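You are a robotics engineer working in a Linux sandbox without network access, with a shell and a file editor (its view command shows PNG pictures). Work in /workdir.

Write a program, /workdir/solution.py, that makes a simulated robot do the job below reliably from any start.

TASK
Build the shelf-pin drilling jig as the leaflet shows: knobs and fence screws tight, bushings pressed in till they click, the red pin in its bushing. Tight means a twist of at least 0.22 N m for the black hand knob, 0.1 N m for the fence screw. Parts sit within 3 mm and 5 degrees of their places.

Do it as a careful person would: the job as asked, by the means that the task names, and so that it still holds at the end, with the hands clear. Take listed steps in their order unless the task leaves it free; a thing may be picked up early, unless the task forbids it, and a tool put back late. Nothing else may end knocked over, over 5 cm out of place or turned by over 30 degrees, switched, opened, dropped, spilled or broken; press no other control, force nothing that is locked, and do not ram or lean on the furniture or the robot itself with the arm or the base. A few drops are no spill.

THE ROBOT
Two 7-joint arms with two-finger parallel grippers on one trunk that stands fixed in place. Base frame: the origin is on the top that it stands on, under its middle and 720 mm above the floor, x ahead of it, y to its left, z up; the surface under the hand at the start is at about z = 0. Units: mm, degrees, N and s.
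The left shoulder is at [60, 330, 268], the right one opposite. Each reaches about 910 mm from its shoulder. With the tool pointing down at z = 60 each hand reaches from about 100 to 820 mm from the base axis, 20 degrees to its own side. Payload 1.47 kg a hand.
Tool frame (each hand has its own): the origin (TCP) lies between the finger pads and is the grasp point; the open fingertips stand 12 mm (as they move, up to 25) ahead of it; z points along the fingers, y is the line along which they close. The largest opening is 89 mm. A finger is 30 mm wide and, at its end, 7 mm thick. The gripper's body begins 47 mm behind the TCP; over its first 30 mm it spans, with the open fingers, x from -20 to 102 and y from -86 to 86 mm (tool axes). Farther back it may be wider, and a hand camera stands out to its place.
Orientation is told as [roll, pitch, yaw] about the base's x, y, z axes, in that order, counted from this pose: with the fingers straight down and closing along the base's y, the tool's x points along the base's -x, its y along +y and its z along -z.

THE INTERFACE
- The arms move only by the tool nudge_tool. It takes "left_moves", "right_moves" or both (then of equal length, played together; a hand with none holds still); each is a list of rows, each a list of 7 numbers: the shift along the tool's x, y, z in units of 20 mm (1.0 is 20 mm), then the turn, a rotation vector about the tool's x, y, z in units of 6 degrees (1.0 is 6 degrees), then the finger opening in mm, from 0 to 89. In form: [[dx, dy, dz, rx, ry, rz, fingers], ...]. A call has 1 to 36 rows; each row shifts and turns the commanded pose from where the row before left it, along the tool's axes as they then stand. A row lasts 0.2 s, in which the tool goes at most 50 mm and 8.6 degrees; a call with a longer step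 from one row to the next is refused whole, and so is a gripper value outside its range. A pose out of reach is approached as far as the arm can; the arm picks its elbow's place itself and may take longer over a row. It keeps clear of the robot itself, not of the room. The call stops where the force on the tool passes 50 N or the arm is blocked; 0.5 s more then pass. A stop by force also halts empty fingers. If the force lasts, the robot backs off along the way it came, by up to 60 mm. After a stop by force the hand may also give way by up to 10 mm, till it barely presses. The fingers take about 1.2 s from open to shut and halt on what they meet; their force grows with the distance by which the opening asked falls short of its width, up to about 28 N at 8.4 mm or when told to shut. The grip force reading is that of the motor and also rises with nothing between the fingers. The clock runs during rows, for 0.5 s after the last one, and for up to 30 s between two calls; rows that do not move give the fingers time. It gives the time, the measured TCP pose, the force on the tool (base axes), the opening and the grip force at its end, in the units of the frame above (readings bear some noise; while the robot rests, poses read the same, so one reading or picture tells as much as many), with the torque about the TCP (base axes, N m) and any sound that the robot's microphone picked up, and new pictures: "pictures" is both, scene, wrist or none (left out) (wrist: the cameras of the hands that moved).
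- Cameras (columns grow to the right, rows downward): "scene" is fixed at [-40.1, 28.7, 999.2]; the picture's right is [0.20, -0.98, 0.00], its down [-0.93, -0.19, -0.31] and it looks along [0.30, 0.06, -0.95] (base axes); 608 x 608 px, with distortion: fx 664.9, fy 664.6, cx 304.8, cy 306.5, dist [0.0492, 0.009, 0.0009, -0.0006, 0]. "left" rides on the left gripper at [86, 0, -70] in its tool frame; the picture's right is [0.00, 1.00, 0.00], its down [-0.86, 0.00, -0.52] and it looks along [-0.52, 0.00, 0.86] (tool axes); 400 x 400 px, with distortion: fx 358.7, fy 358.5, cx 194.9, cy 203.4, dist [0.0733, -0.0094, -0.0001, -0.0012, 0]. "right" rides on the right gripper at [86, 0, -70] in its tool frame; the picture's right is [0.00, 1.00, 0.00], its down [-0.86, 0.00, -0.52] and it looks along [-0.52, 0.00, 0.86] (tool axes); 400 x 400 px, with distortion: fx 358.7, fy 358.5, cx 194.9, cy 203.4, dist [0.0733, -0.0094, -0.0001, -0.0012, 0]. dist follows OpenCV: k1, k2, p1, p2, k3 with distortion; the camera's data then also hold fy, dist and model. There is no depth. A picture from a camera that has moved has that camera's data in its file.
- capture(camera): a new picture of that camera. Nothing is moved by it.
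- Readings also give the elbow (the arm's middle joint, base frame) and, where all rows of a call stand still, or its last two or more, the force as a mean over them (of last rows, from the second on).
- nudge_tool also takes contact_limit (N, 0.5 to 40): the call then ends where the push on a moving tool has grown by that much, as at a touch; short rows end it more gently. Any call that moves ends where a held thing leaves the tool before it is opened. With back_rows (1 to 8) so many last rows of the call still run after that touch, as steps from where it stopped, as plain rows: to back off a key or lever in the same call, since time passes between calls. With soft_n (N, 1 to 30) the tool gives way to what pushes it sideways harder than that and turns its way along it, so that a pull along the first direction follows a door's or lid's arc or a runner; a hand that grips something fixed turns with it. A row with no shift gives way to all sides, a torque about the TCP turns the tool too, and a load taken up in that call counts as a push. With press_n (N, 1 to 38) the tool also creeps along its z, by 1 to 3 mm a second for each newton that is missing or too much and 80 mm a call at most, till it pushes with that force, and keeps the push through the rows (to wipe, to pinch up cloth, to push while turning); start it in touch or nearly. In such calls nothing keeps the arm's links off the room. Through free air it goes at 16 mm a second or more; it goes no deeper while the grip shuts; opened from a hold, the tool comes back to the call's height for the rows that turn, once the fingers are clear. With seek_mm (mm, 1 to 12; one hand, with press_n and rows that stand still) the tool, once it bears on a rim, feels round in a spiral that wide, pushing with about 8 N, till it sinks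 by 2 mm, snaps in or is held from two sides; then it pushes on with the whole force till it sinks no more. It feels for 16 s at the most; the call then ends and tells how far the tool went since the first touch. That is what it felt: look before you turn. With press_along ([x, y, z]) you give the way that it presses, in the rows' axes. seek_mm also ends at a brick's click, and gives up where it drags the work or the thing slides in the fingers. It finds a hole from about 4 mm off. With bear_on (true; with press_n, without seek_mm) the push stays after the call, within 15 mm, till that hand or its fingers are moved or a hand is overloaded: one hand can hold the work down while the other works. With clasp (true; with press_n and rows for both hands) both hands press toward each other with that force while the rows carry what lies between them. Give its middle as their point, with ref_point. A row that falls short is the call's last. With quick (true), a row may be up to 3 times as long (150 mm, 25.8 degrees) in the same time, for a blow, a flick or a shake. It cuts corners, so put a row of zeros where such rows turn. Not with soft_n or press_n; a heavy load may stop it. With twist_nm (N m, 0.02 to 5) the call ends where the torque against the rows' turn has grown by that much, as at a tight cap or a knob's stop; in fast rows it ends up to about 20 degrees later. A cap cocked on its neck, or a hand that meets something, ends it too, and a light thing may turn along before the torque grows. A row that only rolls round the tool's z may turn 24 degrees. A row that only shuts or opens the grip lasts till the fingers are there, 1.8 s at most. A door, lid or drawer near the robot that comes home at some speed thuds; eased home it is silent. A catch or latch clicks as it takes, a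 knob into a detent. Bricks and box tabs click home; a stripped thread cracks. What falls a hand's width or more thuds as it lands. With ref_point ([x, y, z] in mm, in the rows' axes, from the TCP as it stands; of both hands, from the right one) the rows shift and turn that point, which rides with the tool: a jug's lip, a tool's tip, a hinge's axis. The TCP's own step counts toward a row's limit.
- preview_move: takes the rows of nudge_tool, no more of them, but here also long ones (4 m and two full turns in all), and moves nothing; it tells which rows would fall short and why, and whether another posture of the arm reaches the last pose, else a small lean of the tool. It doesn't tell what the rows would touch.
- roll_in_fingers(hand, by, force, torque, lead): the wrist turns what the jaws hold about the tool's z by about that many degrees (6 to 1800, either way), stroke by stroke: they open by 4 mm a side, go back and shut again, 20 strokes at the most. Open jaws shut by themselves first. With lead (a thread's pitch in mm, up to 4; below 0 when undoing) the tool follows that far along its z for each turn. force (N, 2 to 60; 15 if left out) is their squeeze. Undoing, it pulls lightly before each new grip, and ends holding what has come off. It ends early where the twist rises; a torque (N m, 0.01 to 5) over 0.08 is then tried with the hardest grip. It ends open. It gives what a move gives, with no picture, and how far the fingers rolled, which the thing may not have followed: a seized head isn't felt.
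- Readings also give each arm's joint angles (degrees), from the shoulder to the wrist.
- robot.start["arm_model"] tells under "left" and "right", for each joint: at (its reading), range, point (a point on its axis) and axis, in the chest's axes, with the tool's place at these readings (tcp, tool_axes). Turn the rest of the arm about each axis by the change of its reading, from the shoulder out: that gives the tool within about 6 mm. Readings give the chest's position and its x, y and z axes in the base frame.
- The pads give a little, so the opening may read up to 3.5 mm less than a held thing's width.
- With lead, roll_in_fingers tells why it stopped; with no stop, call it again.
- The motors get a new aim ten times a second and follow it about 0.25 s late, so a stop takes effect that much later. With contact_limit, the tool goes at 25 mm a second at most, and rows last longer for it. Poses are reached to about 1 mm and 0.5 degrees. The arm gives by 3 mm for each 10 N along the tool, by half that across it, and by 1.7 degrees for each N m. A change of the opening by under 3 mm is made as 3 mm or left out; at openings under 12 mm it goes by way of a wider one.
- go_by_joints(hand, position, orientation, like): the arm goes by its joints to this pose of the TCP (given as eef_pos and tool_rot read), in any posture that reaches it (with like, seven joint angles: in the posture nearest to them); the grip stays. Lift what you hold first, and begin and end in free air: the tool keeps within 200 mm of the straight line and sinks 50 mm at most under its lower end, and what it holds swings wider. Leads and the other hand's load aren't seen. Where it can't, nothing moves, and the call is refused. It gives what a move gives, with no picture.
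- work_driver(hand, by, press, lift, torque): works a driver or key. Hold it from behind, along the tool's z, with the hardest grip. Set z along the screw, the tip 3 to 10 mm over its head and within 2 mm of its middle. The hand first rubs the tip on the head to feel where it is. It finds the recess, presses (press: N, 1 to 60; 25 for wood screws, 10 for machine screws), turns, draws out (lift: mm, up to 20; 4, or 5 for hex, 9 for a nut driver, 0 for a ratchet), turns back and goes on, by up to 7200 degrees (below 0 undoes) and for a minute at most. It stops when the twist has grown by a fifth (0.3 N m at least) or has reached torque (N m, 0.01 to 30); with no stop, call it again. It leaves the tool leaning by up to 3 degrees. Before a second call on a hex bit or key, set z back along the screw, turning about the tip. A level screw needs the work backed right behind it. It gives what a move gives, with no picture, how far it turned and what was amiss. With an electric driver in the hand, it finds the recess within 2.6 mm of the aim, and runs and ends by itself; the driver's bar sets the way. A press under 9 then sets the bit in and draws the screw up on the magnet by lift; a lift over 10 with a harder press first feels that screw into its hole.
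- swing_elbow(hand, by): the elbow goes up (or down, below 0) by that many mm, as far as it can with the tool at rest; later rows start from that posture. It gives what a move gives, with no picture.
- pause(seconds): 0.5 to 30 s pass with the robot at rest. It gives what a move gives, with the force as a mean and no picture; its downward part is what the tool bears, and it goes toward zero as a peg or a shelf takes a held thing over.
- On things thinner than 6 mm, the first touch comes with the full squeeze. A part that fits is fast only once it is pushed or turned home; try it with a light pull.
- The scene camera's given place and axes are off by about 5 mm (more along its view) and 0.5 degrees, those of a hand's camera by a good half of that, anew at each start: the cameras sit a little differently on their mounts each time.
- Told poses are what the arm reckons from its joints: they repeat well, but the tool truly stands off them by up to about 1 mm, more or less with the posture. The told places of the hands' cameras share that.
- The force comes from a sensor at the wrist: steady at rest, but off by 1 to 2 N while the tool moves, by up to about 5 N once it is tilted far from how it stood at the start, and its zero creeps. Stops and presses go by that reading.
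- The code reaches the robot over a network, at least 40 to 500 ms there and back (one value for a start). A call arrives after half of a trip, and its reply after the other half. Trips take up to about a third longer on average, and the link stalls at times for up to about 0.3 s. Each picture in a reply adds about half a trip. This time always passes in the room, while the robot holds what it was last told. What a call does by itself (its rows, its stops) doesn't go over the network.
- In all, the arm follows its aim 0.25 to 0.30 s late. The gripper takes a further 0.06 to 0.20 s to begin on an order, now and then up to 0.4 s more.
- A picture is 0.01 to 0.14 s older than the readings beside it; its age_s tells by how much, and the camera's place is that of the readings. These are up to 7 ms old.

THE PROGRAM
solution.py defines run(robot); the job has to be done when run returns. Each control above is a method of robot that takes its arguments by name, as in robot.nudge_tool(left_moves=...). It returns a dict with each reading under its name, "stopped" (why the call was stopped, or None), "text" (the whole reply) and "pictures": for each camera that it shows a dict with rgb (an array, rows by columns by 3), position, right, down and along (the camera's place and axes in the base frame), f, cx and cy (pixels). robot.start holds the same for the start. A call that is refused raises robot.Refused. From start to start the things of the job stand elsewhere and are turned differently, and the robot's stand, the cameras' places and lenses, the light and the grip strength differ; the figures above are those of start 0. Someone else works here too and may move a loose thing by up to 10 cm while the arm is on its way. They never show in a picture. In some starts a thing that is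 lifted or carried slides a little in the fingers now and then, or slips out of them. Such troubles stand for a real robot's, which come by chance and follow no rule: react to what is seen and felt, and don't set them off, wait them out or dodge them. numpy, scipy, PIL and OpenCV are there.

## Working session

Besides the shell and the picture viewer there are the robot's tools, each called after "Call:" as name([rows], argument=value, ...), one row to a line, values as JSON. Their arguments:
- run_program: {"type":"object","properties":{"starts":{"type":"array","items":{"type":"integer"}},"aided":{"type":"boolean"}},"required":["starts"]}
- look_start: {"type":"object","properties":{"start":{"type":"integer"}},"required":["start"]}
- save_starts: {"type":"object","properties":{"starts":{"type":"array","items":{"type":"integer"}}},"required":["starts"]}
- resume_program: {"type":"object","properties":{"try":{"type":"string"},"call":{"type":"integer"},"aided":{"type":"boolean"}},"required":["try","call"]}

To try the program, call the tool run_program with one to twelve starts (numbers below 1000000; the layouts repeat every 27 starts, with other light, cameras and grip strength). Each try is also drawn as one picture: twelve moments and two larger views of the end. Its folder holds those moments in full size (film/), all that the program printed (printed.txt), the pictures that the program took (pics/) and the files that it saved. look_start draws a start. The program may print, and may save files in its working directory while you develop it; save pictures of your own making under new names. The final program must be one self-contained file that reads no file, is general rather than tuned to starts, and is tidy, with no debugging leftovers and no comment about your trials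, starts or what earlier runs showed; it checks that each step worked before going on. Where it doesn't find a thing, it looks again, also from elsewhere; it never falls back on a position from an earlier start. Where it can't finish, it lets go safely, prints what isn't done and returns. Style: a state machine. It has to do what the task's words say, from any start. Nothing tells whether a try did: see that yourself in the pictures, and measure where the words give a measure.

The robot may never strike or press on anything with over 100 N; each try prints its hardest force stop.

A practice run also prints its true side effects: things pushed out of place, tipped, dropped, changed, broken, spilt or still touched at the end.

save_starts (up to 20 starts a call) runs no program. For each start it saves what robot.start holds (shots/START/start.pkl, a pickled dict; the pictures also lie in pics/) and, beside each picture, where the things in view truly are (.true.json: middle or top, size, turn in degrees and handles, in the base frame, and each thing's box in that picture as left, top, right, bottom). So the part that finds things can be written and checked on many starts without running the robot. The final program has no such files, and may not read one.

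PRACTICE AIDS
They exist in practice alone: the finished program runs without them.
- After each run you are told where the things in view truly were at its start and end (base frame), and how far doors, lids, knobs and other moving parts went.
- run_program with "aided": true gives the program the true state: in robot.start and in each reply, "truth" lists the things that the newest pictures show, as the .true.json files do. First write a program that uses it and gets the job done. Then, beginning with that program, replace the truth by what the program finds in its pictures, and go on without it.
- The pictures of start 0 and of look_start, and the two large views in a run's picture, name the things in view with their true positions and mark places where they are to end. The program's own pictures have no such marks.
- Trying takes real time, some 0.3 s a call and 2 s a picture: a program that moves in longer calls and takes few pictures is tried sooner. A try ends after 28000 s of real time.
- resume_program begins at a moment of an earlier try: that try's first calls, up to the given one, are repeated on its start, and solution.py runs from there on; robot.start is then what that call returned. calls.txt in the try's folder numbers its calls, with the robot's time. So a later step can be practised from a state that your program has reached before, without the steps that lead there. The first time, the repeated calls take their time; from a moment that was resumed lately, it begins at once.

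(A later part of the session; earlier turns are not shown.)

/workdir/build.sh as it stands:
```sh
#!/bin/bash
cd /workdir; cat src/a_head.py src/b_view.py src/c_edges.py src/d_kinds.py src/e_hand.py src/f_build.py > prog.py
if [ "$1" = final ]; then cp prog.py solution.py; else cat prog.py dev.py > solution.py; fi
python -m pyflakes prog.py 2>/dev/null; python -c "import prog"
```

```bash
cd /workdir && ./build.sh final && wc -l src/*.py solution.py && cat src/a_head.py src/b_view.py
```

```text
   111 src/a_head.py
   222 src/b_view.py
   109 src/c_edges.py
   178 src/d_kinds.py
   249 src/e_hand.py
   920 src/f_build.py
  1789 solution.py
  3578 total
"""Builds the shelf-pin drilling jig with two arms, their wrist cameras and their sense of touch.

Lengths are in mm, angles in degrees. A pose is (x, y, heading, height of the top). A thing's own y
runs along its length; on the jig, x points from the guide bar to the fence and y to the pin's end.
"""
from collections import namedtuple
from contextlib import suppress
from functools import cached_property, partial
from operator import itemgetter

import cv2
import numpy as np
from scipy.ndimage import gaussian_filter1d, maximum_filter
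from scipy.optimize import minimize
from scipy.spatial.transform import Rotation

# The measures of the kit, on the jig and on the trays.
BAR_X, FENCE_X = -22, 25
STUD_YS, SCREW_YS, BUSHING_YS = (-125, 125), (70, -70), (-80, -48, -16, 16, 48, 80)
BASE_TOP, STUD_TOP, SPACER_TOP, BAR_TOP, WASHER_TOP, KNOB_TOP = 18, 74, 38, 56, 58, 80.5
BUSHING_TOP, PIN_TOP, FENCE_TOP, LOOSE_SCREW_TOP, SCREW_TOP = 65, 82, 34, 44, 38.3
PEGS, PEG_RADIUS, PEG_TOP = [(-26, 30), (-26, -30)], 7, 30
STAND_SIZE, STAND_TOP, DRIVER_TOP, PANEL_TOP, PANEL_FOOT = (35, 52, 70), 70, 226, 29.4, 93.7
LEAFLET_HALF, LEAFLET_LENGTH, LEAFLET_LEAN = 210, 300, 26
LOBE, THREAD_PITCH, KNOB_TWIST = 360 / 7, 1.25, 0.34


class Trouble(Exception):
    """A step did not work."""


class OutOfReach(Trouble):
    """An arm fell short of its aim."""


def turn(angle, axis="z"):
    return Rotation.from_euler(axis, angle, degrees=True).as_matrix()


def spot(pose, x, y):
    """Where the point (x, y) of a thing with this pose lies."""
    return np.asarray(pose[:2], float) + turn(pose[2])[:2, :2] @ (x, y)


def apart(one, other):
    """The level distance between two places or poses."""
    return np.hypot(one[0] - other[0], one[1] - other[1])


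def bearing(start, end):
    return np.degrees(np.arctan2(end[1] - start[1], end[0] - start[0]))


def wrap(angle, period):
    return (angle + period / 2) % period - period / 2


def ramp(value, low, high):
    return np.clip((value - low) / (high - low), 0, 1)


def robust_solve(matrix, values, prior, scale):
    """Least squares that ignores outliers; gives the solution and what it leaves unexplained."""
    weights = np.ones(len(values))
    for width in (4 * scale, 2 * scale, scale, scale, scale):
        weighted = matrix.T * weights
        solution = np.linalg.solve(weighted @ matrix + np.diag(prior), weighted @ values)
        rest = values - matrix @ solution
        weights = 1 / (1 + (rest / width) ** 2) ** 2
    return solution, rest


# ---------------------------------------------------------------- the space that things take up

Block = namedtuple("Block", "origin axes low high")


def box(pose, size):
    """The block of a thing with this half width, half length and height."""
    return Block(np.array([pose[0], pose[1], pose[3]]), turn(pose[2]), -np.array(size), np.array([*size[:2], 0]))


def post(place, top, radius, height):
    """Three blocks that make up an upright cylinder."""
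    return [box((*place[:2], heading, top), (0.54 * radius, 0.93 * radius, height)) for heading in (0, 60, 120)]


def swollen(blocks, margin):
    return [block._replace(low=block.low - margin, high=block.high + margin) for block in blocks]


def corners(block, height):
    """The corners of the block's part above this height."""
    points = block.origin + np.stack(np.meshgrid(*zip(block.low, block.high)), -1).reshape(-1, 3) @ block.axes.T
    return points + np.maximum(0, height - points[:, 2:]) * block.axes[:, 2] / block.axes[2, 2]


def lattice(low, high, step):
    """Points that fill the box between two corners."""
    lines = [np.linspace(a, b, int(abs(b - a) / step) + 2) for a, b in zip(low, high)]
    return np.stack(np.meshgrid(*lines), -1).reshape(-1, 3)


def clearance(points, blocks):
    """The least distance from the points to the blocks, below zero where they reach in."""
    least = np.inf
    for origin, axes, low, high in blocks:
        local = (points - origin) @ axes
        out = np.maximum(low - local, local - high)
        least = min(least, (np.linalg.norm(np.maximum(out, 0), axis=1) + np.minimum(out.max(1), 0)).min())
    return least
# ---------------------------------------------------------------- pictures

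class View:
    """A wrist picture with the camera's pose, the tool's pose and what stands in front of the lens."""

    def __init__(self, picture, correction, tcp, tool, blocks):
        self.picture, self.tcp, self.tool, self.blocks = picture, tcp, tool, list(blocks)
        self.rgb = np.asarray(picture["rgb"], np.float32) / 255
        self.linear = self.rgb ** 2.2
        self.remount(correction)

    def remount(self, correction):
        """Shifts and turns the told camera pose, in the camera's own axes."""
        told = camera_axes(self.picture)
        self.eye = np.array(self.picture["position"], float) + told @ correction[:3]
        self.axes = told @ Rotation.from_rotvec(correction[3:]).as_matrix()

    def pixels(self, points):
        lens = self.picture
        ahead = (points - self.eye) @ self.axes
        x, y = (np.clip(ahead[..., k] / np.maximum(ahead[..., 2], 1), -1.5, 1.5) for k in (0, 1))
        k1, k2, p1, p2, k3 = lens.get("dist", [0] * 5)
        r2 = x * x + y * y
        radial = 1 + r2 * (k1 + r2 * (k2 + r2 * k3))
        u = lens["f"] * (x * radial + 2 * p1 * x * y + p2 * (r2 + 2 * x * x)) + lens["cx"]
        v = lens.get("fy", lens["f"]) * (y * radial + p1 * (r2 + 2 * y * y) + 2 * p2 * x * y) + lens["cy"]
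        return u.astype(np.float32), v.astype(np.float32)

    def sample(self, image, points):
        """The image's values at a two-dimensional array of points in space."""
        return cv2.remap(image, *self.pixels(points), cv2.INTER_CUBIC, borderMode=cv2.BORDER_REPLICATE)

    def frames(self, u, v):
        rows, columns = self.rgb.shape[:2]
        return (u > 4) & (v > 4) & (u < columns - 5) & (v < rows - 5)

    def sees(self, points, blocks=()):
        """Which points lie in the picture with nothing known in front of them."""
        clear = self.frames(*self.pixels(points))
        for origin, axes, low, high in (*self.blocks, *blocks):
            start, ray = (self.eye - origin) @ axes, (points - self.eye) @ axes + 1e-9
            first, second = (low - start) / ray, (high - start) / ray
            enter, leave = np.minimum(first, second).max(-1), np.maximum(first, second).min(-1)
            clear &= ~((enter < leave) & (enter > 0) & (enter < 0.98))
        return clear

    @cached_property
    def colours(self):
        """For each pixel, how much it looks like each of the colours of the job."""
        red, green, blue = cv2.split(cv2.GaussianBlur(self.rgb, (0, 0), 0.7))

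        def lead(one, other):
            return (one - other) / (one + other + 0.04)

        is_blue = ramp(lead(blue, green), 0.06, 0.14) * ramp(lead(blue, red), 0.15, 0.3)
        is_table = ramp(lead(green, red), 0.03, 0.08) * ramp(lead(green, blue), -0.08, -0.02)
        is_red = ramp(lead(red, green), 0.15, 0.26)
        is_wood = ramp(lead(red, blue), 0.05, 0.12) * (1 - is_table)
        other = (1 - is_table) * (1 - is_blue) * (1 - is_red)
        is_grey = other * (1 - is_wood)
        warmth = lead(red, blue) - np.average(lead(red, blue), weights=is_table + 1e-6)
        is_steel = other * ramp(warmth, 0.16, 0.09) * ramp(green, 0.12, 0.22)
        is_brass = ramp(warmth, 0.38, 0.46) * (1 - is_red)
        return {"table": is_table, "not table": 1 - is_table, "blue": is_blue, "red": is_red, "other": other,
                "wood": is_wood * (1 - is_red), "grey": is_grey, "steel": is_steel, "red or steel": is_red + is_steel,
                "brass": is_brass, "dark or brass": is_grey * ramp(green, 0.6, 0.45) + is_brass,
                "orange": ramp(lead(red, blue), 0.33, 0.45) * ramp(lead(red, green), 0.1, 0.16),
                "ruddy": ramp(lead(red, green), 0.125, 0.19), "light": np.log(red + green + 0.1)}


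def camera_axes(picture):
    axes = np.array([picture["right"], picture["down"], picture["along"]], float).T
    return Rotation.from_matrix(axes).as_matrix()


# ---------------------------------------------------------------- finding things by their colours

class Chart:
    """Views laid onto one level plane, in which shapes are looked for; blocks that rise above it are left blank."""

    def __init__(self, views, centre, half, height, step, blocks=()):
        half = np.broadcast_to(half, 2)
        self.xs, self.ys = (centre[k] + np.arange(-half[k], half[k] + step / 2, step) for k in (0, 1))
        self.points = np.stack(np.broadcast_arrays(self.xs[:, None], self.ys, float(height)), -1)
        self.step, self.views, self.maps = step, views, {}
        self.pixels, self.seen = [view.pixels(self.points) for view in views], []
        for view, pixels in zip(views, self.pixels):
            solids = [corners(block, height) for block in (*view.blocks, *blocks) if corners(block, 0)[:, 2].max() > height]
            self.seen.append(view.frames(*pixels) * (1 - self.silhouette(view.eye, solids)))
        self.count = sum(self.seen)

    def colour(self, name):
        """One map of this colour for each view, blank where the view sees nothing."""
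        if name not in self.maps:
            self.maps[name] = [seen * cv2.remap(view.colours[name], *pixels, cv2.INTER_CUBIC)
                               for view, pixels, seen in zip(self.views, self.pixels, self.seen)]
        return self.maps[name]

    def grid(self, radius, heading=0):
        """The x and y, in axes of this heading, of the cells round a point."""
        ruler = np.arange(-(radius // self.step), radius // self.step + 1) * self.step
        return np.einsum("ji,jkl->ikl", turn(heading)[:2, :2], np.meshgrid(ruler, ruler, indexing="ij"))

    def mean(self, name, shape, share=0.6):
        """A colour's mean over the shape laid at each point; NaN where too little of it is seen."""
        kernel = shape.astype(np.float32) / shape.sum()
        total, count, seen = (cv2.filter2D(image, -1, kernel, borderType=cv2.BORDER_CONSTANT)
                              for image in (sum(self.colour(name)), self.count, np.sign(self.count)))
        return np.where(seen > share, total / np.maximum(count, 1e-3), np.nan)

    def ring(self, name, inner, outer, share=0.6):
        distance = np.hypot(*self.grid(outer))
        return self.mean(name, (distance >= inner) & (distance <= outer), share)

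    def silhouette(self, eye, solids):
        """The cells that convex solids, each given by points, hide from this eye."""
        cells = np.zeros(self.points.shape[:2], np.float32)
        for points in solids:
            rays = points - eye
            spots = eye[:2] + rays[:, :2] * (self.points[0, 0, 2] - eye[2]) / rays[:, 2:].clip(max=-10) - self.points[0, 0, :2]
            hull = cv2.convexHull(np.round(16 * spots[:, ::-1] / self.step).astype(np.int32))
            cv2.fillConvexPoly(cells, hull, 1, cv2.LINE_8, 4)
        return cells

    def contrast(self, name, inner, outer):
        """How much more of a colour shows on the solids that `inner` gives for an eye than on the rest of the outer."""
        sums = np.zeros((2, 2))
        for view, seen, colour in zip(self.views, self.seen, self.colour(name)):
            sums += [(np.vdot(cells, colour), np.vdot(cells, seen))
                     for cells in (self.silhouette(view.eye, inner(view.eye)), self.silhouette(view.eye, outer))]
        inside, rim = sums[0], sums[1] - sums[0]
        return inside[0] / (inside[1] + 20) - (rim[0] + 20) / (rim[1] + 20)

    def peaks(self, scores, floor, spacing, half, headings=(0,)):
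        """The poses near the middle at which the scores, one for each heading, peak, and those scores."""
        scores = np.nan_to_num(scores, nan=-1)
        score, middle = scores.max(0), (self.xs.mean(), self.ys.mean())
        rows, columns = np.nonzero((score == maximum_filter(score, int(2 * spacing / self.step) | 1)) & (score > floor))
        found = []
        for row, column in sorted(zip(rows, columns), key=lambda cell: -score[cell]):
            x, y, top = self.points[row, column]
            if np.all(np.abs(np.subtract((x, y), middle)) <= half) and all(apart((x, y), o) > spacing for o, _ in found):
                found.append(((x, y, headings[scores[:, row, column].argmax()], top), min(1, score[row, column])))
        return found


def find_board(size, colour, views, centre, half, top):
    """Poses at which a rectangle of this colour lies by itself, best first."""
    chart = Chart(views, centre, np.add(half, size[1] + 20), top, 3)
    headings, scores = np.arange(-45, 46, 3), []
    for heading in headings:
        across, along = (abs(ruler) - extent for ruler, extent in zip(chart.grid(np.hypot(*size[:2]) + 20, heading), size))
        inside, rim = (across < 0) & (along < 0), (np.maximum(across, along) > -8)
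        beside = np.minimum(1, chart.mean(colour, (across > 1) & (across < 14) & (along < 0), 0.3))
        beyond = np.nan_to_num(chart.mean(colour, (along > 1) & (along < 14) & (across < 0), 0.2), nan=0.5)
        body = np.minimum(chart.mean(colour, inside), chart.mean(colour, inside & rim, 0.4))
        scores.append(body * (1 - beside) ** 1.5 * (1 - 0.4 * beyond))
    return chart.peaks(scores, 0.25, 25, half, headings)[:5]


def find_round(score, views, centre, half, top):
    """Poses at which the top of a round thing shows, best first."""
    chart = Chart(views, centre, np.add(half, 35), top, 1)
    return chart.peaks([score(chart)], 0.35, 12, half)[:12]


def find_driver(views, centre, half, top):
    """Poses at which a cross lies on top of an upright orange body."""
    chart, *lower = (Chart(views, centre, np.add(half, 35), top - depth, 1.5) for depth in (0, 30, 60))
    contrast = chart.ring("light", 9, 15) - chart.ring("light", 0, 4.5)
    cross = 0.9 * ramp(contrast, 0.0, 0.15) + 0.1 * ramp(contrast, 0.15, 1)
    body = ramp(sum(level.ring("orange", 10, 20, 0.3) for level in lower), 0.3, 0.9)
    face = chart.ring("wood", 9, 17) + chart.ring("red", 9, 17)
    free = ramp(chart.ring("table", 28, 34, 0.3) + chart.ring("grey", 28, 34, 0.3), 0.0, 0.3)
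    return [((x, y, heading, top), score) for (x, y, _, _), score in chart.peaks([cross * body * face * free], 0.3, 12, half)[:3]
            for heading in range(-36, 37, 12)]


def find_leaflet(views, centre, half):
    """The block of the leaflet, which leans back from the line where it meets the table."""
    chart = Chart(views, centre, np.add(half, (90, LEAFLET_HALF + 40)), 0, 4)
    headings, scores = np.arange(-30, 31, 3), []
    for heading in headings:
        back, along = chart.grid(LEAFLET_HALF + 40, heading)
        beyond = abs(along) - LEAFLET_HALF
        paper = np.min([chart.mean("other", (back > 0) & (back < 60) & (abs(along - middle) < 70), 0.3)
                        for middle in (-140, 0, 140)], 0)
        before = chart.mean("table", (back < 0) & (back > -10) & (beyond < 0), 0.4)
        beside = chart.mean("table", (back > 0) & (back < 20) & (beyond > 0) & (beyond < 30), 0.2)
        scores.append(paper ** 2 * before * (1 + np.nan_to_num(beside, nan=0.5)) / 2)
    return [Block(np.array([x, y, 0]), turn(heading) @ turn(LEAFLET_LEAN, "y"),
                  np.array([0, -LEAFLET_HALF - 8, -40]), np.array([80, LEAFLET_HALF + 8, LEAFLET_LENGTH]))
            for (x, y, heading, _), _ in chart.peaks(scores, 0.2, 40, half, headings)[:1]]


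def spacer_score(chart):
    hole = ramp(chart.ring("light", 6, 12) - chart.ring("light", 0, 3), 0.0, 0.3)
    return chart.ring("blue", 6, 13) * (1 - chart.ring("blue", 22, 30, 0.3)) * (0.5 + 0.5 * hole)


def washer_score(chart):
    return chart.ring("grey", 6, 10) * (1 - chart.ring("grey", 14, 18, 0.3))


def knob_score(chart):
    brass = chart.ring("light", 4.5, 7)
    star = ramp(brass - chart.ring("light", 9, 13), 0.08, 0.4) * ramp(chart.ring("grey", 9, 13), 0.1, 0.7)
    bore = ramp(brass - chart.ring("light", 0, 3), 0.1, 0.5)
    return star * bore * ramp(chart.ring("table", 20, 30, 0.3), 0.1, 0.3)


def bushing_score(chart):
    bore = ramp(chart.ring("light", 4.5, 8) - chart.ring("light", 0, 2.5), 0.05, 0.4)
    return chart.ring("grey", 4, 8) * (1 - chart.ring("grey", 11, 14, 0.3)) * bore


def pin_score(chart):
    return chart.ring("red", 5, 8.5) * (1 - chart.ring("red", 10.5, 13, 0.3)) * 1.3


def screw_score(chart):
    return chart.ring("grey", 0, 5) * (1 - chart.ring("grey", 6.5, 9, 0.3))
```

```bash
cd /workdir && cat src/c_edges.py src/d_kinds.py
```

```text
# ---------------------------------------------------------------- measuring things by their edges

# An outline lies in a thing's own axes, heights counted from its top. Its mix of red, green and blue
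# falls along its normals. Where it faces the camera, the edge that shows lies lower by `drop`.
Outline = namedtuple("Outline", "points normals mix drop")
BRIGHT, RED, BLUE, STEEL = (1, 0, 0), (1, -1.7, 0), (-0.5, -0.5, 1), (-0.7, 0, 1)
HIDDEN = np.nan


def circle(radius, mix, drop=0, centre=(0, 0, 0), tilt=0):
    """A round outline; with a radius below zero, that of a hole."""
    angles = np.linspace(0, 2 * np.pi, max(16, int(4 * abs(radius))), endpoint=False)
    normals = np.c_[np.cos(angles), np.sin(angles), 0 * angles]
    normals = Rotation.from_euler("y", tilt, degrees=True).apply(normals)
    return Outline(centre + radius * normals, normals, mix, drop)


def rectangle(size, mix, drop=0, shrink=0):
    points, normals = [], []
    for axis, sign in ((0, 1), (0, -1), (1, 1), (1, -1)):
        normal, half = sign * np.eye(3)[axis], size[1 - axis]
        for along in np.linspace(3 - half, half - 3, max(8, int(half / 2))):
            points.append(normal * (size[axis] - shrink) + along * np.eye(3)[1 - axis])
            normals.append(normal)
    return Outline(np.array(points), np.array(normals), mix, drop)


def panel_end(depth, way):
    """The upper (way 1) or the lower (way -1) end of the black panel on the driver's side."""
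    points = [(x, 21, -depth) for x in range(-10, 11, 2)] + [(x, 21, -depth - way * z) for x in (-13, 13) for z in range(3, 16, 3)]
    normals = [(0, way, 0)] * 11 + [(1, 0, 0)] * 5 + [(-1, 0, 0)] * 5
    return Outline(np.array(points, float), np.array(normals, float), BRIGHT, 0)


def edge_offsets(view, mix, points, normals, reach):
    """How far along each normal the mix falls most steeply; NaN where there is no clear edge."""
    steps = np.arange(-reach - 0.4, reach + 0.5, 0.2)
    lines = points[:, None] + steps[:, None] * normals[:, None]
    sideways = np.cross(normals, (0, 0, 0.5))[:, None]
    light = sum(view.sample(view.linear, lines + k * sideways) for k in (-1, 0, 1)) / 3
    fall = -gaussian_filter1d(light @ mix, 1.5, axis=1, order=1, mode="nearest") / 0.2
    rows, peak = np.arange(len(points)), fall[:, 2:-2].argmax(1) + 2
    before, most, after = (fall[rows, peak + k] for k in (-1, 0, 1))
    clear = (most >= np.maximum(before, after)) & (most > 0.05 * (light[rows, peak] @ np.abs(mix)) + 0.002)
    return np.where(clear, steps[peak] + 0.1 * (before - after) / np.minimum(before - 2 * most + after, -1e-9), np.nan)


def edge_equations(view, outlines, pose, reach, blocks):
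    """One row for each edge point in sight: how the pose and the camera's mount move it, and its offset."""
    origin, rows = np.array([pose[0], pose[1], pose[3]]), [np.zeros((0, 11))]
    coarse = max(1, np.linalg.norm(view.eye - origin) / 220)
    for points, normals, mix, drop in outlines:
        points, normals = origin + points @ turn(pose[2]).T, normals @ turn(pose[2]).T
        facing = ((view.eye - points) * normals).sum(1) > 0
        points[facing, 2] -= drop
        use = np.isfinite(points[:, 2])
        use[use] = view.sees(points[use], blocks)
        if use.any():
            points, normals = points[use], normals[use]
            rays = points - view.eye
            across = np.cross(np.cross(normals, (0, 0, 1)), rays)
            across /= (across * normals).sum(1, keepdims=True)
            rows.append(np.c_[across[:, :2], np.radians(np.cross(points - origin, across)[:, 2]), across[:, 2],
                              -across @ view.axes, -np.cross(rays, across) @ view.axes,
                              edge_offsets(view, np.array(mix, float), points, normals, reach * coarse)])
    return np.vstack(rows) / coarse


def fit(views, outlines, pose, reach=4, blocks=(), free=(1, 1, 0, 0)):
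    """Moves the pose till the outlines lie on the edges; also gives the share that does.

    It may be free to move across the first view, along it, in its heading and in its height.
    """
    pose, ways = np.array(pose, float), np.eye(4)
    ways[:2, :2] = views[0].tool[:2, 1::-1]
    for span in (reach, max(reach / 2, 1.5), 1.5, 1.0):
        rows = np.vstack([edge_equations(view, outlines, pose, span, blocks) for view in views])
        found = rows[np.isfinite(rows[:, -1])]
        if len(found) < 8:
            return pose, 0.0
        shift, rest = robust_solve(found[:, :4] @ (ways * free), found[:, -1], np.full(4, 0.05), span / 3)
        pose += ways @ shift
    return pose, np.sum(abs(rest) < 0.5) / len(rows)


def fit_held(view, outlines, pose, free):
    """Fits a held thing, which may have slid down in the fingers."""
    slides = (0, 4, 8) if free[3] else (0,)
    return max((fit([view], outlines, pose - (0, 0, 0, slide), 3, free=free) for slide in slides), key=itemgetter(1))


def fit_mount(views, things):
    """The correction of a camera's mount under which all views agree on where the things lie."""
    correction, poses = np.zeros(6), np.array([pose for _, pose in things], float)
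    for span in (8, 6, 4, 2, 1.2, 1.2):
        rows = []
        for view in views:
            view.remount(correction)
            for k, (outlines, _) in enumerate(things):
                own = edge_equations(view, outlines, poses[k], span, ())
                rows.append(np.c_[np.kron(np.eye(len(things))[k], own[:, :3]), own[:, 4:]])
        rows = np.vstack(rows)
        found = rows[np.isfinite(rows[:, -1])]
        shift, rest = robust_solve(found[:, :-1], found[:, -1], np.full(found.shape[1] - 1, 1e-3), span / 4)
        poses[:, :3] += shift[:-6].reshape(-1, 3)
        correction += shift[-6:]
    return correction, np.sum(abs(rest) < 0.5) / max(len(rows), 1)


# ---------------------------------------------------------------- the things of the job

# size: half width, half length and height. tops: the heights at which its top may be met.
# bite: how far below its top the fingertips take it.
Kind = namedtuple("Kind", "name size outlines search tops bite body", defaults=[None])
# A round part: its colour, its cylinders as (radius, depth of the upper end, of the lower end), the
# tilts at which it can lie, and how much of its top end is left free when it is picked up lying.
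Body = namedtuple("Body", "colour cylinders tilts free")


def board(name, size, colour, outlines, bite=0):
    return Kind(name, size, outlines, partial(find_board, size, colour), (size[2],), bite)


def disc(name, radius, score, outlines, tops, bite, body):
    return Kind(name, (radius, radius, body.cylinders[-1][2]), outlines, partial(find_round, score), tops, bite, body)


def holes(radius, ys, x=0, depth=0):
    return [circle(-radius, BRIGHT, centre=(x, y, -depth)) for y in ys]


BASE = board("base", (55, 146, BASE_TOP), "other",
             [rectangle((55, 146), BRIGHT, HIDDEN, 0.4), *holes(3.5, SCREW_YS, FENCE_X, 4)])
BASE_CLOSE_UP = [rectangle((55, 146), BRIGHT, 0, 0.4), *BASE.outlines[1:]]
BAR = board("guide bar", (18, 143, 18), "ruddy",
            [rectangle((18, 143), RED, 18, 0.1), *holes(6.2, BUSHING_YS), *holes(4.4, STUD_YS)], 14)
FENCE = board("fence", (10, 100, 20), "other", [rectangle((10, 100), BRIGHT, HIDDEN, 0.3), *holes(3.3, SCREW_YS)], 12)
BUSHING_TRAY = board("bushing tray", (45, 72.5, 24), "other", [rectangle((45, 72.5), BRIGHT, HIDDEN, 0.3)])
PARTS_TRAY = board("parts tray", (45, 72.5, 18), "other", [rectangle((45, 72.5), BRIGHT, HIDDEN, 0.3)])
SPACER = disc("spacer", 14, spacer_score, [circle(13.7, BLUE, HIDDEN, (0, 0, -0.8)), circle(-4.6, BLUE, 0, (0, 0, -0.8))],
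              (20,), 14, Body("blue", [(14, 0, 20)], (90,), 11))
WASHER = disc("washer", 12, washer_score, [circle(11.7, STEEL, 0.3)], (20, PEG_TOP, 2), 5,
              Body("steel", [(12, 0, 2)], (25, 50), 0))
LEANING_WASHER = WASHER._replace(name="leaning washer", outlines=[circle(11.7, STEEL, 0.3, tilt=29)], tops=(25.4,))
KNOB = disc("knob", 17, knob_score, [circle(7.6, BRIGHT), circle(-4.4, BRIGHT)], (22.5,), 13.5,
            Body("dark or brass", [(15.5, 0, 12), (9.5, 12, 22.5)], (53, 90, 180), 14.5))
BUSHING = disc("bushing", 9, bushing_score, [circle(8.6, STEEL, HIDDEN)], (33,), 6.5,
               Body("steel", [(9, 0, 9), (6, 9, 25)], (80, 180), 12))
PIN = disc("pin", 9, pin_score, [circle(9, RED, 13.5, (0, 0, -1.5))], (49,), 13,
           Body("red or steel", [(9, 0, 15), (2.5, 15, 47)], (90, 180), 19))
SCREW = disc("screw", 5.4, screw_score, [circle(5.3, STEEL, HIDDEN, (0, 0, -0.5))], (38,), 7,
             Body("steel", [(5.4, 0, 4), (3, 4, 34)], (84, 180), 11))
DRIVER = Kind("driver", (21, 21, 220), [panel_end(PANEL_TOP, 1), panel_end(PANEL_FOOT, -1)], find_driver, (DRIVER_TOP,), 49.5)
STAND_OUTLINES = [rectangle(STAND_SIZE, BRIGHT)]
UNIT_CIRCLE = circle(1, BRIGHT).points


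class Thing:
    """A thing of some kind at some pose. Its colours fit by `score`, and this `share` of its edges shows.

    If it has fallen, its top leans towards its heading by `tilt`.
    """

    def __init__(self, kind, pose, score=1.0, share=1.0, tilt=0):
        self.kind, self.pose, self.score, self.share, self.tilt = kind, np.array(pose, float), score, share, tilt

    @property
    def is_round(self):
        return self.kind.body is not None

    @property
    def axes(self):
        return turn(self.pose[2]) @ turn(self.tilt, "y")

    def point(self, depth):
        """The point of its axis at this depth below its top."""
        return self.pose[[0, 1, 3]] - depth * self.axes[:, 2]

    @property
    def middle(self):
        return self.point(self.kind.size[2] / 2)

    @property
    def blocks(self):
        x, y, height = self.kind.size
        if self.tilt:
            x, y, half = abs(turn(self.tilt, "y")) @ (x, y, height / 2)
            return [box((*self.middle[:2], self.pose[2], self.middle[2] + half), (x, y, 2 * half))]
        return post(self.pose, self.pose[3], x, height) if self.is_round else [box(self.pose, self.kind.size)]

    def solids(self, margin=0):
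        """Points on the rims of each of its cylinders, swollen by the margin."""
        axes = self.axes
        return [np.vstack([self.pose[[0, 1, 3]] + ((radius + margin) * UNIT_CIRCLE - (0, 0, depth)) @ axes.T
                           for depth in (upper - margin, lower + margin)])
                for radius, upper, lower in self.kind.body.cylinders]

    def brass_face(self, eye):
        """Points round that end of a knob's brass core which shows to this eye, if one does."""
        return [self.point(depth) + radius * UNIT_CIRCLE @ self.axes.T for radius, depth, way in ((7.6, 0, 1), (8.5, 22.5, -1))
                if way * (eye - self.point(depth)) @ self.axes[:, 2] > 0]

    def measured(self, views, reach=4, blocks=()):
        pose, share = fit(views, self.kind.outlines, self.pose, reach, blocks, (1, 1, not self.is_round, 0))
        return Thing(self.kind, pose, self.score, share)


def find(kind, views, centre, half, pegs=(), least=0.5, hints=(), tops=()):
    """The things of this kind that the views show round this place, best first."""
    guesses = [Thing(kind, *guess) for top in tops or kind.tops for guess in kind.search(views, centre, half, top)]
    things = [guess.measured(views, reach) for guess in (*guesses, *hints) for reach in (2, 5)]
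    if kind is WASHER:
        things += [leaning_washer(views, guess, peg) for guess in guesses for peg in pegs
                   if 8 < apart(guess.pose, peg) < 24]
    found = []
    for thing in sorted(things, key=lambda thing: -thing.share * thing.score):
        if thing.share > least and all(apart(thing.pose, other.pose) > 1.7 * kind.size[0] for other in found):
            found.append(thing)
    return found


def leaning_washer(views, washer, peg):
    """The washer, taken to lean with its high edge on this peg."""
    for reach in (5, 2):
        pose = (*washer.pose[:2], bearing(peg, washer.pose), *LEANING_WASHER.tops)
        washer = Thing(LEANING_WASHER, pose, washer.score).measured(views, reach)
    return washer


def fallen(kind, x, y, height, heading, tilt):
    """A thing with its middle at this place."""
    top = np.array([x, y, height]) + (turn(heading) @ turn(tilt, "y"))[:, 2] * kind.size[2] / 2
    return Thing(kind, (*top[:2], heading, top[2]), tilt=tilt)


def rest_height(kind, tilt):
    """How high a round part's middle is over what it rests on."""
    return -np.vstack(fallen(kind, 0, 0, 0, 0, tilt).solids())[:, 2].min()


def fit_fallen(kind, views, place, floor, step, blocks):
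    """The round part, upright or not, whose silhouettes best fit the views round this place on this floor."""
    middle = np.array([[*place[:2], floor + 10]])
    views = sorted(views, key=lambda view: (not view.sees(middle)[0], np.linalg.norm(view.eye - middle)))[:5]
    chart = Chart(views, place, kind.size[2] / 2 + 24, floor + rest_height(kind, kind.body.tilts[0]), step, blocks)

    def misfit(figures):
        thing = fallen(kind, *figures)
        inner, outer = ([points.clip((-np.inf, -np.inf, floor)) for points in thing.solids(margin)] for margin in (0, 3))
        brass = chart.contrast("brass", thing.brass_face, outer) if kind is KNOB else 0
        return -chart.contrast(kind.body.colour, lambda eye: inner, outer) - brass / 3

    def refined(figures, steps):
        moves = np.diag(steps)[np.nonzero(steps)[0]]
        best = minimize(lambda amounts: misfit(figures + amounts @ moves), np.zeros(len(moves)), method="Nelder-Mead",
                        options={"initial_simplex": np.eye(len(moves) + 1, len(moves), -1), "xatol": 0.05, "fatol": 0.003})
        return best.fun, figures + best.x @ moves

    guesses = [(*place[:2], top - kind.size[2] / 2, 0, 0) for top in kind.tops if 0 < top - floor < kind.size[2]]
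    for tilt in (0, *kind.body.tilts):
        choice = [(*place[:2], floor + rest_height(kind, tilt), heading, tilt) for heading in range(0, 180, 20)]
        heading = min(choice, key=misfit)[3]
        guesses += [(*choice[0][:3], heading + flip, tilt) for flip in ((0, 180) if tilt % 180 else (0,))]
    fits = [refined(np.array(guess), (4, 4, 0, 15 * (guess[4] % 180 > 0), 0)) for guess in guesses]
    fits += [refined(figures, (-2, -2, 0, -8, 0)) for _, figures in fits if figures[4] % 180]
    propped = [refined(figures, (1, 1, 2, 5, -10)) for _, figures in sorted(fits, key=itemgetter(0))[:3] if figures[4] % 180]
    fits += [(value + 0.05, figures) for value, figures in propped if figures[2] > floor + rest_height(kind, figures[4]) - 1.5]
    best = min(fits, key=itemgetter(0))
    thing = fallen(kind, *best[1])
    thing.score = -best[0]
    return thing


def find_fallen(kind, views, centre, half, floor_at, blocks):
    """The round parts of this kind, fallen or not, that show outside the blocks round this place, best first."""
    body, spots = kind.body, []
    span = np.hypot(kind.size[0], kind.size[2] / 2)
    filled = sum(2 * radius * (lower - upper + 4) for radius, upper, lower in body.cylinders) / (np.pi * span ** 2)
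    for floor in (0, BASE_TOP, BUSHING_TRAY.size[2]):
        chart = Chart(views, centre, np.add(half, 35), floor + rest_height(kind, body.tilts[0]), 2, blocks)
        around = np.nan_to_num(chart.ring(body.colour, span + 3, span + 9, 0.2))
        score = (chart.ring(body.colour, 0, span, 0.4) + chart.ring(body.colour, 0, span / 2, 0.3)) / 2 - around
        spots += [(value, pose, floor) for pose, value in chart.peaks([score], filled / 4, 12, half) if floor_at(pose) == floor]
    things = [fit_fallen(kind, views, pose, floor, 1, blocks) for _, pose, floor in sorted(spots, reverse=True)[:10]]
    return sorted((thing for thing in things if thing.score > 0.4), key=lambda thing: -thing.score)
```

```bash
cd /workdir && cat src/e_hand.py
```

```text
# ---------------------------------------------------------------- the hands

DOWN = np.diag([-1.0, 1.0, -1.0])
SHOULDERS = {"left": (60, 330), "right": (60, -330)}
WIDE, ALONG = 89, -90
LOW, HIGH = 160, 320
PARKS = {"left": (300, 540, HIGH), "right": (300, -540, HIGH)}
PARKED_JOINTS = {"left": [10, -42, -36, 129, -23, 87, 73], "right": [10, -42, -36, 129, -23, 87, -107]}

# A held thing: its kind, its width between the fingers, where the middle of its top lies in tool axes,
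# its heading less the tool's yaw, the hand's place and yaw when it took the thing, its tilt (AWRY
# if that is not known), and how often it has failed to go into its seat.
Load = namedtuple("Load", "kind width offset skew origin yaw tilt failures", defaults=[0, 0])
AWRY = 1


def fingertips(opening):
    """How far the fingertips stand ahead of the TCP."""
    return np.interp(opening, (28, 36, 45, 60, 89), (25.2, 24.6, 23.5, 21.2, 12.3))


def hand_shape(opening):
    """Points that fill the fingers and the body of a hand, in tool axes."""
    half, tip = opening / 2, fingertips(opening)
    finger = np.vstack([lattice((-14.5, half, tip - 17), (14.5, half + 7, tip), 4),
                        lattice((-15, half, tip - 38), (15, half + 12, tip - 17), 6),
                        lattice((-20, half, -47), (20, half + 24, tip - 38), 12),
                        lattice((-20, 0, -77), (20, half + 42, -47), 12)])
    return np.vstack([finger, finger * (1, -1, 1), lattice((20, -35, -110), (110, 35, -47), 18),
                      lattice((-45, -45, -250), (45, 45, -77), 30)])


class Hand:
    """An arm with its gripper and its camera. The tool points down unless it is swung; its yaw is not wrapped."""

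    def __init__(self, robot, side):
        self.robot, self.side, self.reply = robot, side, robot.start
        self.correction, self.bias, self.lens_to_tcp = np.zeros(6), np.zeros(3), None
        self.aim, self.axes, self.load = self.tcp, self.tool, None
        self.opening, self.is_swung = min(WIDE, float(self.width)), False

    def reading(self, name):
        return np.array(self.reply[f"{self.side}_{name}"], float)

    @property
    def tcp(self):
        return self.reading("eef_pos") - self.bias

    @property
    def tool(self):
        return Rotation.from_euler("xyz", self.reading("tool_rot"), degrees=True).as_matrix() @ DOWN

    @property
    def width(self):
        return self.reading("gripper_width")

    @property
    def twist(self):
        return self.reading("wrist_torque")[2]

    @property
    def heard_click(self):
        return any(sound in str(self.reply.get("heard")) for sound in ("click", "snap"))

    @property
    def yaw(self):
        """The yaw that is thought commanded, with as many whole turns as the wrist has made."""
        wrist = self.joints[6] * (1 if self.side == "left" else -1)
        near = bearing(SHOULDERS[self.side], self.tcp) - 180 + wrist
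        return near + wrap(bearing((0, 0), -self.axes[:2, 0]) - near, 360)

    @property
    def joints(self):
        return self.reading("joint angles")

    @property
    def is_parked(self):
        return np.linalg.norm(self.aim - PARKS[self.side]) < 10

    def reaches(self, place):
        """Whether the arm stretches as far as this place."""
        return np.hypot(apart(place, SHOULDERS[self.side]), place[2] - 32) < 700

    def yaw_range(self, place):
        """The yaws that the wrist allows over this place."""
        azimuth = bearing(SHOULDERS[self.side], place)
        return azimuth - 345, azimuth - 12

    def allowed_yaw(self, place, yaw):
        """The yaw over this place that comes nearest to the given one."""
        low, high = self.yaw_range(place)
        return np.clip((low + high) / 2 + wrap(yaw - (low + high) / 2, 360), low + 1, high - 1)

    def shape(self, place, axes, opening=None):
        """Points that fill the hand and its load with the TCP at this place."""
        points = hand_shape(self.width if opening is None else opening)
        if self.load:
            x, y, height = self.load.kind.size
            own = lattice((-x, -y, -height), (x, y, 0), 20) @ (DOWN @ turn(self.load.skew)).T
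            points = np.vstack([points, self.load.offset + own])
        return place + points @ axes.T

    def note(self, reply, astray=False):
        """Takes in a reply, draws the pose that is thought commanded towards the measured one, and checks the load."""
        self.reply = reply
        error = Rotation.from_matrix(self.tool @ self.axes.T).as_rotvec()
        astray = astray or np.linalg.norm(self.tcp - self.aim) > 3 or np.degrees(np.linalg.norm(error)) > 4
        if astray or np.linalg.norm(self.reading("contact_force")) < 2.5:
            trust = 1 if astray else 0.5
            self.aim = self.aim + trust * (self.tcp - self.aim)
            self.axes = Rotation.from_rotvec(trust * error).as_matrix() @ self.axes
        if self.load and self.width < self.load.width - 3.5:
            name, self.load = self.load.kind.name, None
            raise Trouble(f"the {name} has slipped from the fingers")

    def play(self, path, **options):
        """Runs a list of (place, tool axes) as rows; tells whether the robot stopped it."""
        for first in range(0, len(path), 36):
            rows = []
            for place, axes in path[first:first + 36]:
                shift = self.axes.T @ (place - self.aim) / 20
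                spin = Rotation.from_matrix(self.axes.T @ axes).as_rotvec(degrees=True) / 6
                rows.append([float(value) for value in (*shift, *spin, self.opening)])
                self.aim, self.axes = place, axes
            self.reply = self.robot.nudge_tool(**{f"{self.side}_moves": rows}, **options)
            if self.reply["stopped"]:
                break
        self.note(self.reply, astray=bool(self.reply["stopped"]))
        return bool(self.reply["stopped"])

    def line(self, waypoints, step, spin=8):
        """The path through a list of (place, yaw), in short enough rows."""
        path, start, yaw = [], self.aim, self.yaw
        for end, end_yaw in waypoints:
            end = np.array(end, float)
            count = int(np.ceil(max(np.linalg.norm(end - start) / step, abs(end_yaw - yaw) / spin, 1)))
            places, yaws = np.linspace(start, end, count + 1)[1:], np.linspace(yaw, end_yaw, count + 1)[1:]
            path += [(place, turn(angle) @ DOWN) for place, angle in zip(places, yaws)]
            start, yaw = end, end_yaw
        return path

    def follow(self, path, **options):
        """Plays a path till the arm gets to its end or the robot stops it; tells whether it did that."""
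        end, axes = path[-1]
        for _ in range(3):
            if self.play(path, **options):
                return True
            gap, path = np.linalg.norm(self.tcp - end), path[-1:]
            if gap < 6:
                return False
            if gap > 40 or np.degrees(Rotation.from_matrix(axes.T @ self.axes).magnitude()) > 8:
                break
        raise OutOfReach(f"the {self.side} hand did not get to its place")

    def move(self, *waypoints, step=40):
        """Goes through free air by a list of (place, yaw)."""
        path = self.line(waypoints, step)
        if self.follow(path + path[-1:]):
            raise Trouble(f"the {self.side} hand was stopped on its way")

    def settle(self, place, yaw):
        """Goes a short way, and corrects till the hand and the foot of its load are measured to be there."""
        place, foot = np.array(place, float), (0, 0, -max(60, self.load.kind.size[2] if self.load else 0))
        self.move((place, yaw), step=15)
        for _ in range(4):
            shift, error = place - self.tcp, Rotation.from_matrix(turn(yaw) @ DOWN @ self.tool.T).as_rotvec()
            worst = max(np.linalg.norm(shift * (1, 1, 0.5)), np.linalg.norm((shift + np.cross(error, foot))[:2]))
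            if worst < 0.5 and np.degrees(np.linalg.norm(error)) < 0.5:
                break
            self.play([(self.aim + 0.6 * shift, Rotation.from_rotvec(0.6 * error).as_matrix() @ self.axes)])

    def glide(self, place, step, limit=None, **options):
        """Goes straight to a place without turning; tells whether a touch of `limit` newtons ended that."""
        places = np.linspace(self.aim, place, int(np.linalg.norm(place - self.aim) / step) + 2)[1:]
        return self.follow([(place, self.axes) for place in places], **({"contact_limit": limit} if limit else {}), **options)

    def slide(self, height, step, limit=None):
        """Glides up or down."""
        return self.glide(np.array([*self.aim[:2], height]), step, limit)

    def swing(self, place, axes):
        """Goes straight through free air to a pose in which the tool need not point down."""
        spin = Rotation.from_matrix(axes @ self.axes.T).as_rotvec(degrees=True)
        count = int(max(np.linalg.norm(place - self.aim) / 20, np.linalg.norm(spin) / 5)) + 1
        path = [(self.aim + part * (place - self.aim), Rotation.from_rotvec(part * spin, degrees=True).as_matrix() @ self.axes)
                for part in np.linspace(0, 1, count + 1)[1:]]
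        if self.follow(path + path[-1:]):
            raise Trouble(f"the {self.side} hand was stopped on its way")

    def stand_up(self):
        """Draws a swung hand back along its fingers, and points it down again."""
        if self.axes[2, 2] > -0.99:
            with suppress(OutOfReach):
                self.swing(self.aim - 170 * self.axes[:, 2], self.axes)
            self.swing(self.aim, Rotation.align_vectors([0, 0, -1], self.axes[:, 2])[0].as_matrix() @ self.axes)

    def roll(self, angle, spin=23, **options):
        """Turns clockwise, seen from above; tells whether the robot stopped that."""
        angles = np.linspace(0, angle, int(abs(angle) / spin) + 2)[1:]
        return self.play([(self.aim, self.axes @ turn(part)) for part in angles], **options)

    def seek(self):
        """Feels round for a hole with the held thing, and pushes it in."""
        rows = [[0, 0, 0, 0, 0, 0, self.opening]] * 2
        self.note(self.robot.nudge_tool(**{f"{self.side}_moves": rows}, press_n=6, seek_mm=3), astray=True)

    def take_posture(self, joints):
        """Brings the arm into the posture nearest to these joint angles, with the tool where it is."""
        pose = {"position": self.reading("eef_pos").tolist(), "orientation": self.reading("tool_rot").tolist()}
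        self.note(self.robot.go_by_joints(hand=self.side, like=[float(angle) for angle in joints], **pose), astray=True)

    def swing_out(self):
        """Swings the elbow outwards, so that the arm can fold further."""
        if self.joints[2] > -25:
            self.is_swung = True
            self.take_posture(self.joints + (-45 - self.joints[2]) * np.array([-0.7, 0, 1, 0, 1, 0, -0.7]))

    def unwind(self):
        """Gives the parked arm its usual posture, with the elbow out of the other arm's way."""
        self.is_swung = False
        if abs(self.joints - PARKED_JOINTS[self.side]).max() > 15:
            self.take_posture(PARKED_JOINTS[self.side])

    def grip(self, opening):
        self.opening = opening
        self.play([(self.aim, self.axes)])

    def look(self):
        picture = self.robot.capture(camera=self.side)["pictures"][self.side]
        tcp, half, tip = self.tcp, self.width / 2, fingertips(self.width)
        if self.lens_to_tcp is not None:
            tcp[:2] = (picture["position"] + camera_axes(picture) @ self.lens_to_tcp)[:2]
        margin = 7 if self.lens_to_tcp is None else 1.5
        fingers = [Block(tcp, self.tool, np.array([-15, low, -60]) - margin, np.array([15, high, tip]) + margin)
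                   for low, high in ((half, half + 40), (-half - 40, -half))]
        return View(picture, self.correction, tcp, self.tool, fingers)

    def calibrate(self, views, correction):
        """Takes the camera's correction, and ties the pose readings to the camera's poses in these views."""
        matrix = np.vstack([np.c_[np.eye(3, 2), camera_axes(view.picture)] for view in views])
        gaps = np.concatenate([view.tcp - view.picture["position"] for view in views])
        solution = np.linalg.lstsq(matrix, gaps, rcond=None)[0]
        self.correction, self.lens_to_tcp = correction, solution[2:]
        self.shift_readings((*solution[:2], 0))

    def shift_readings(self, excess):
        self.bias, self.aim = self.bias + excess, self.aim - excess
```

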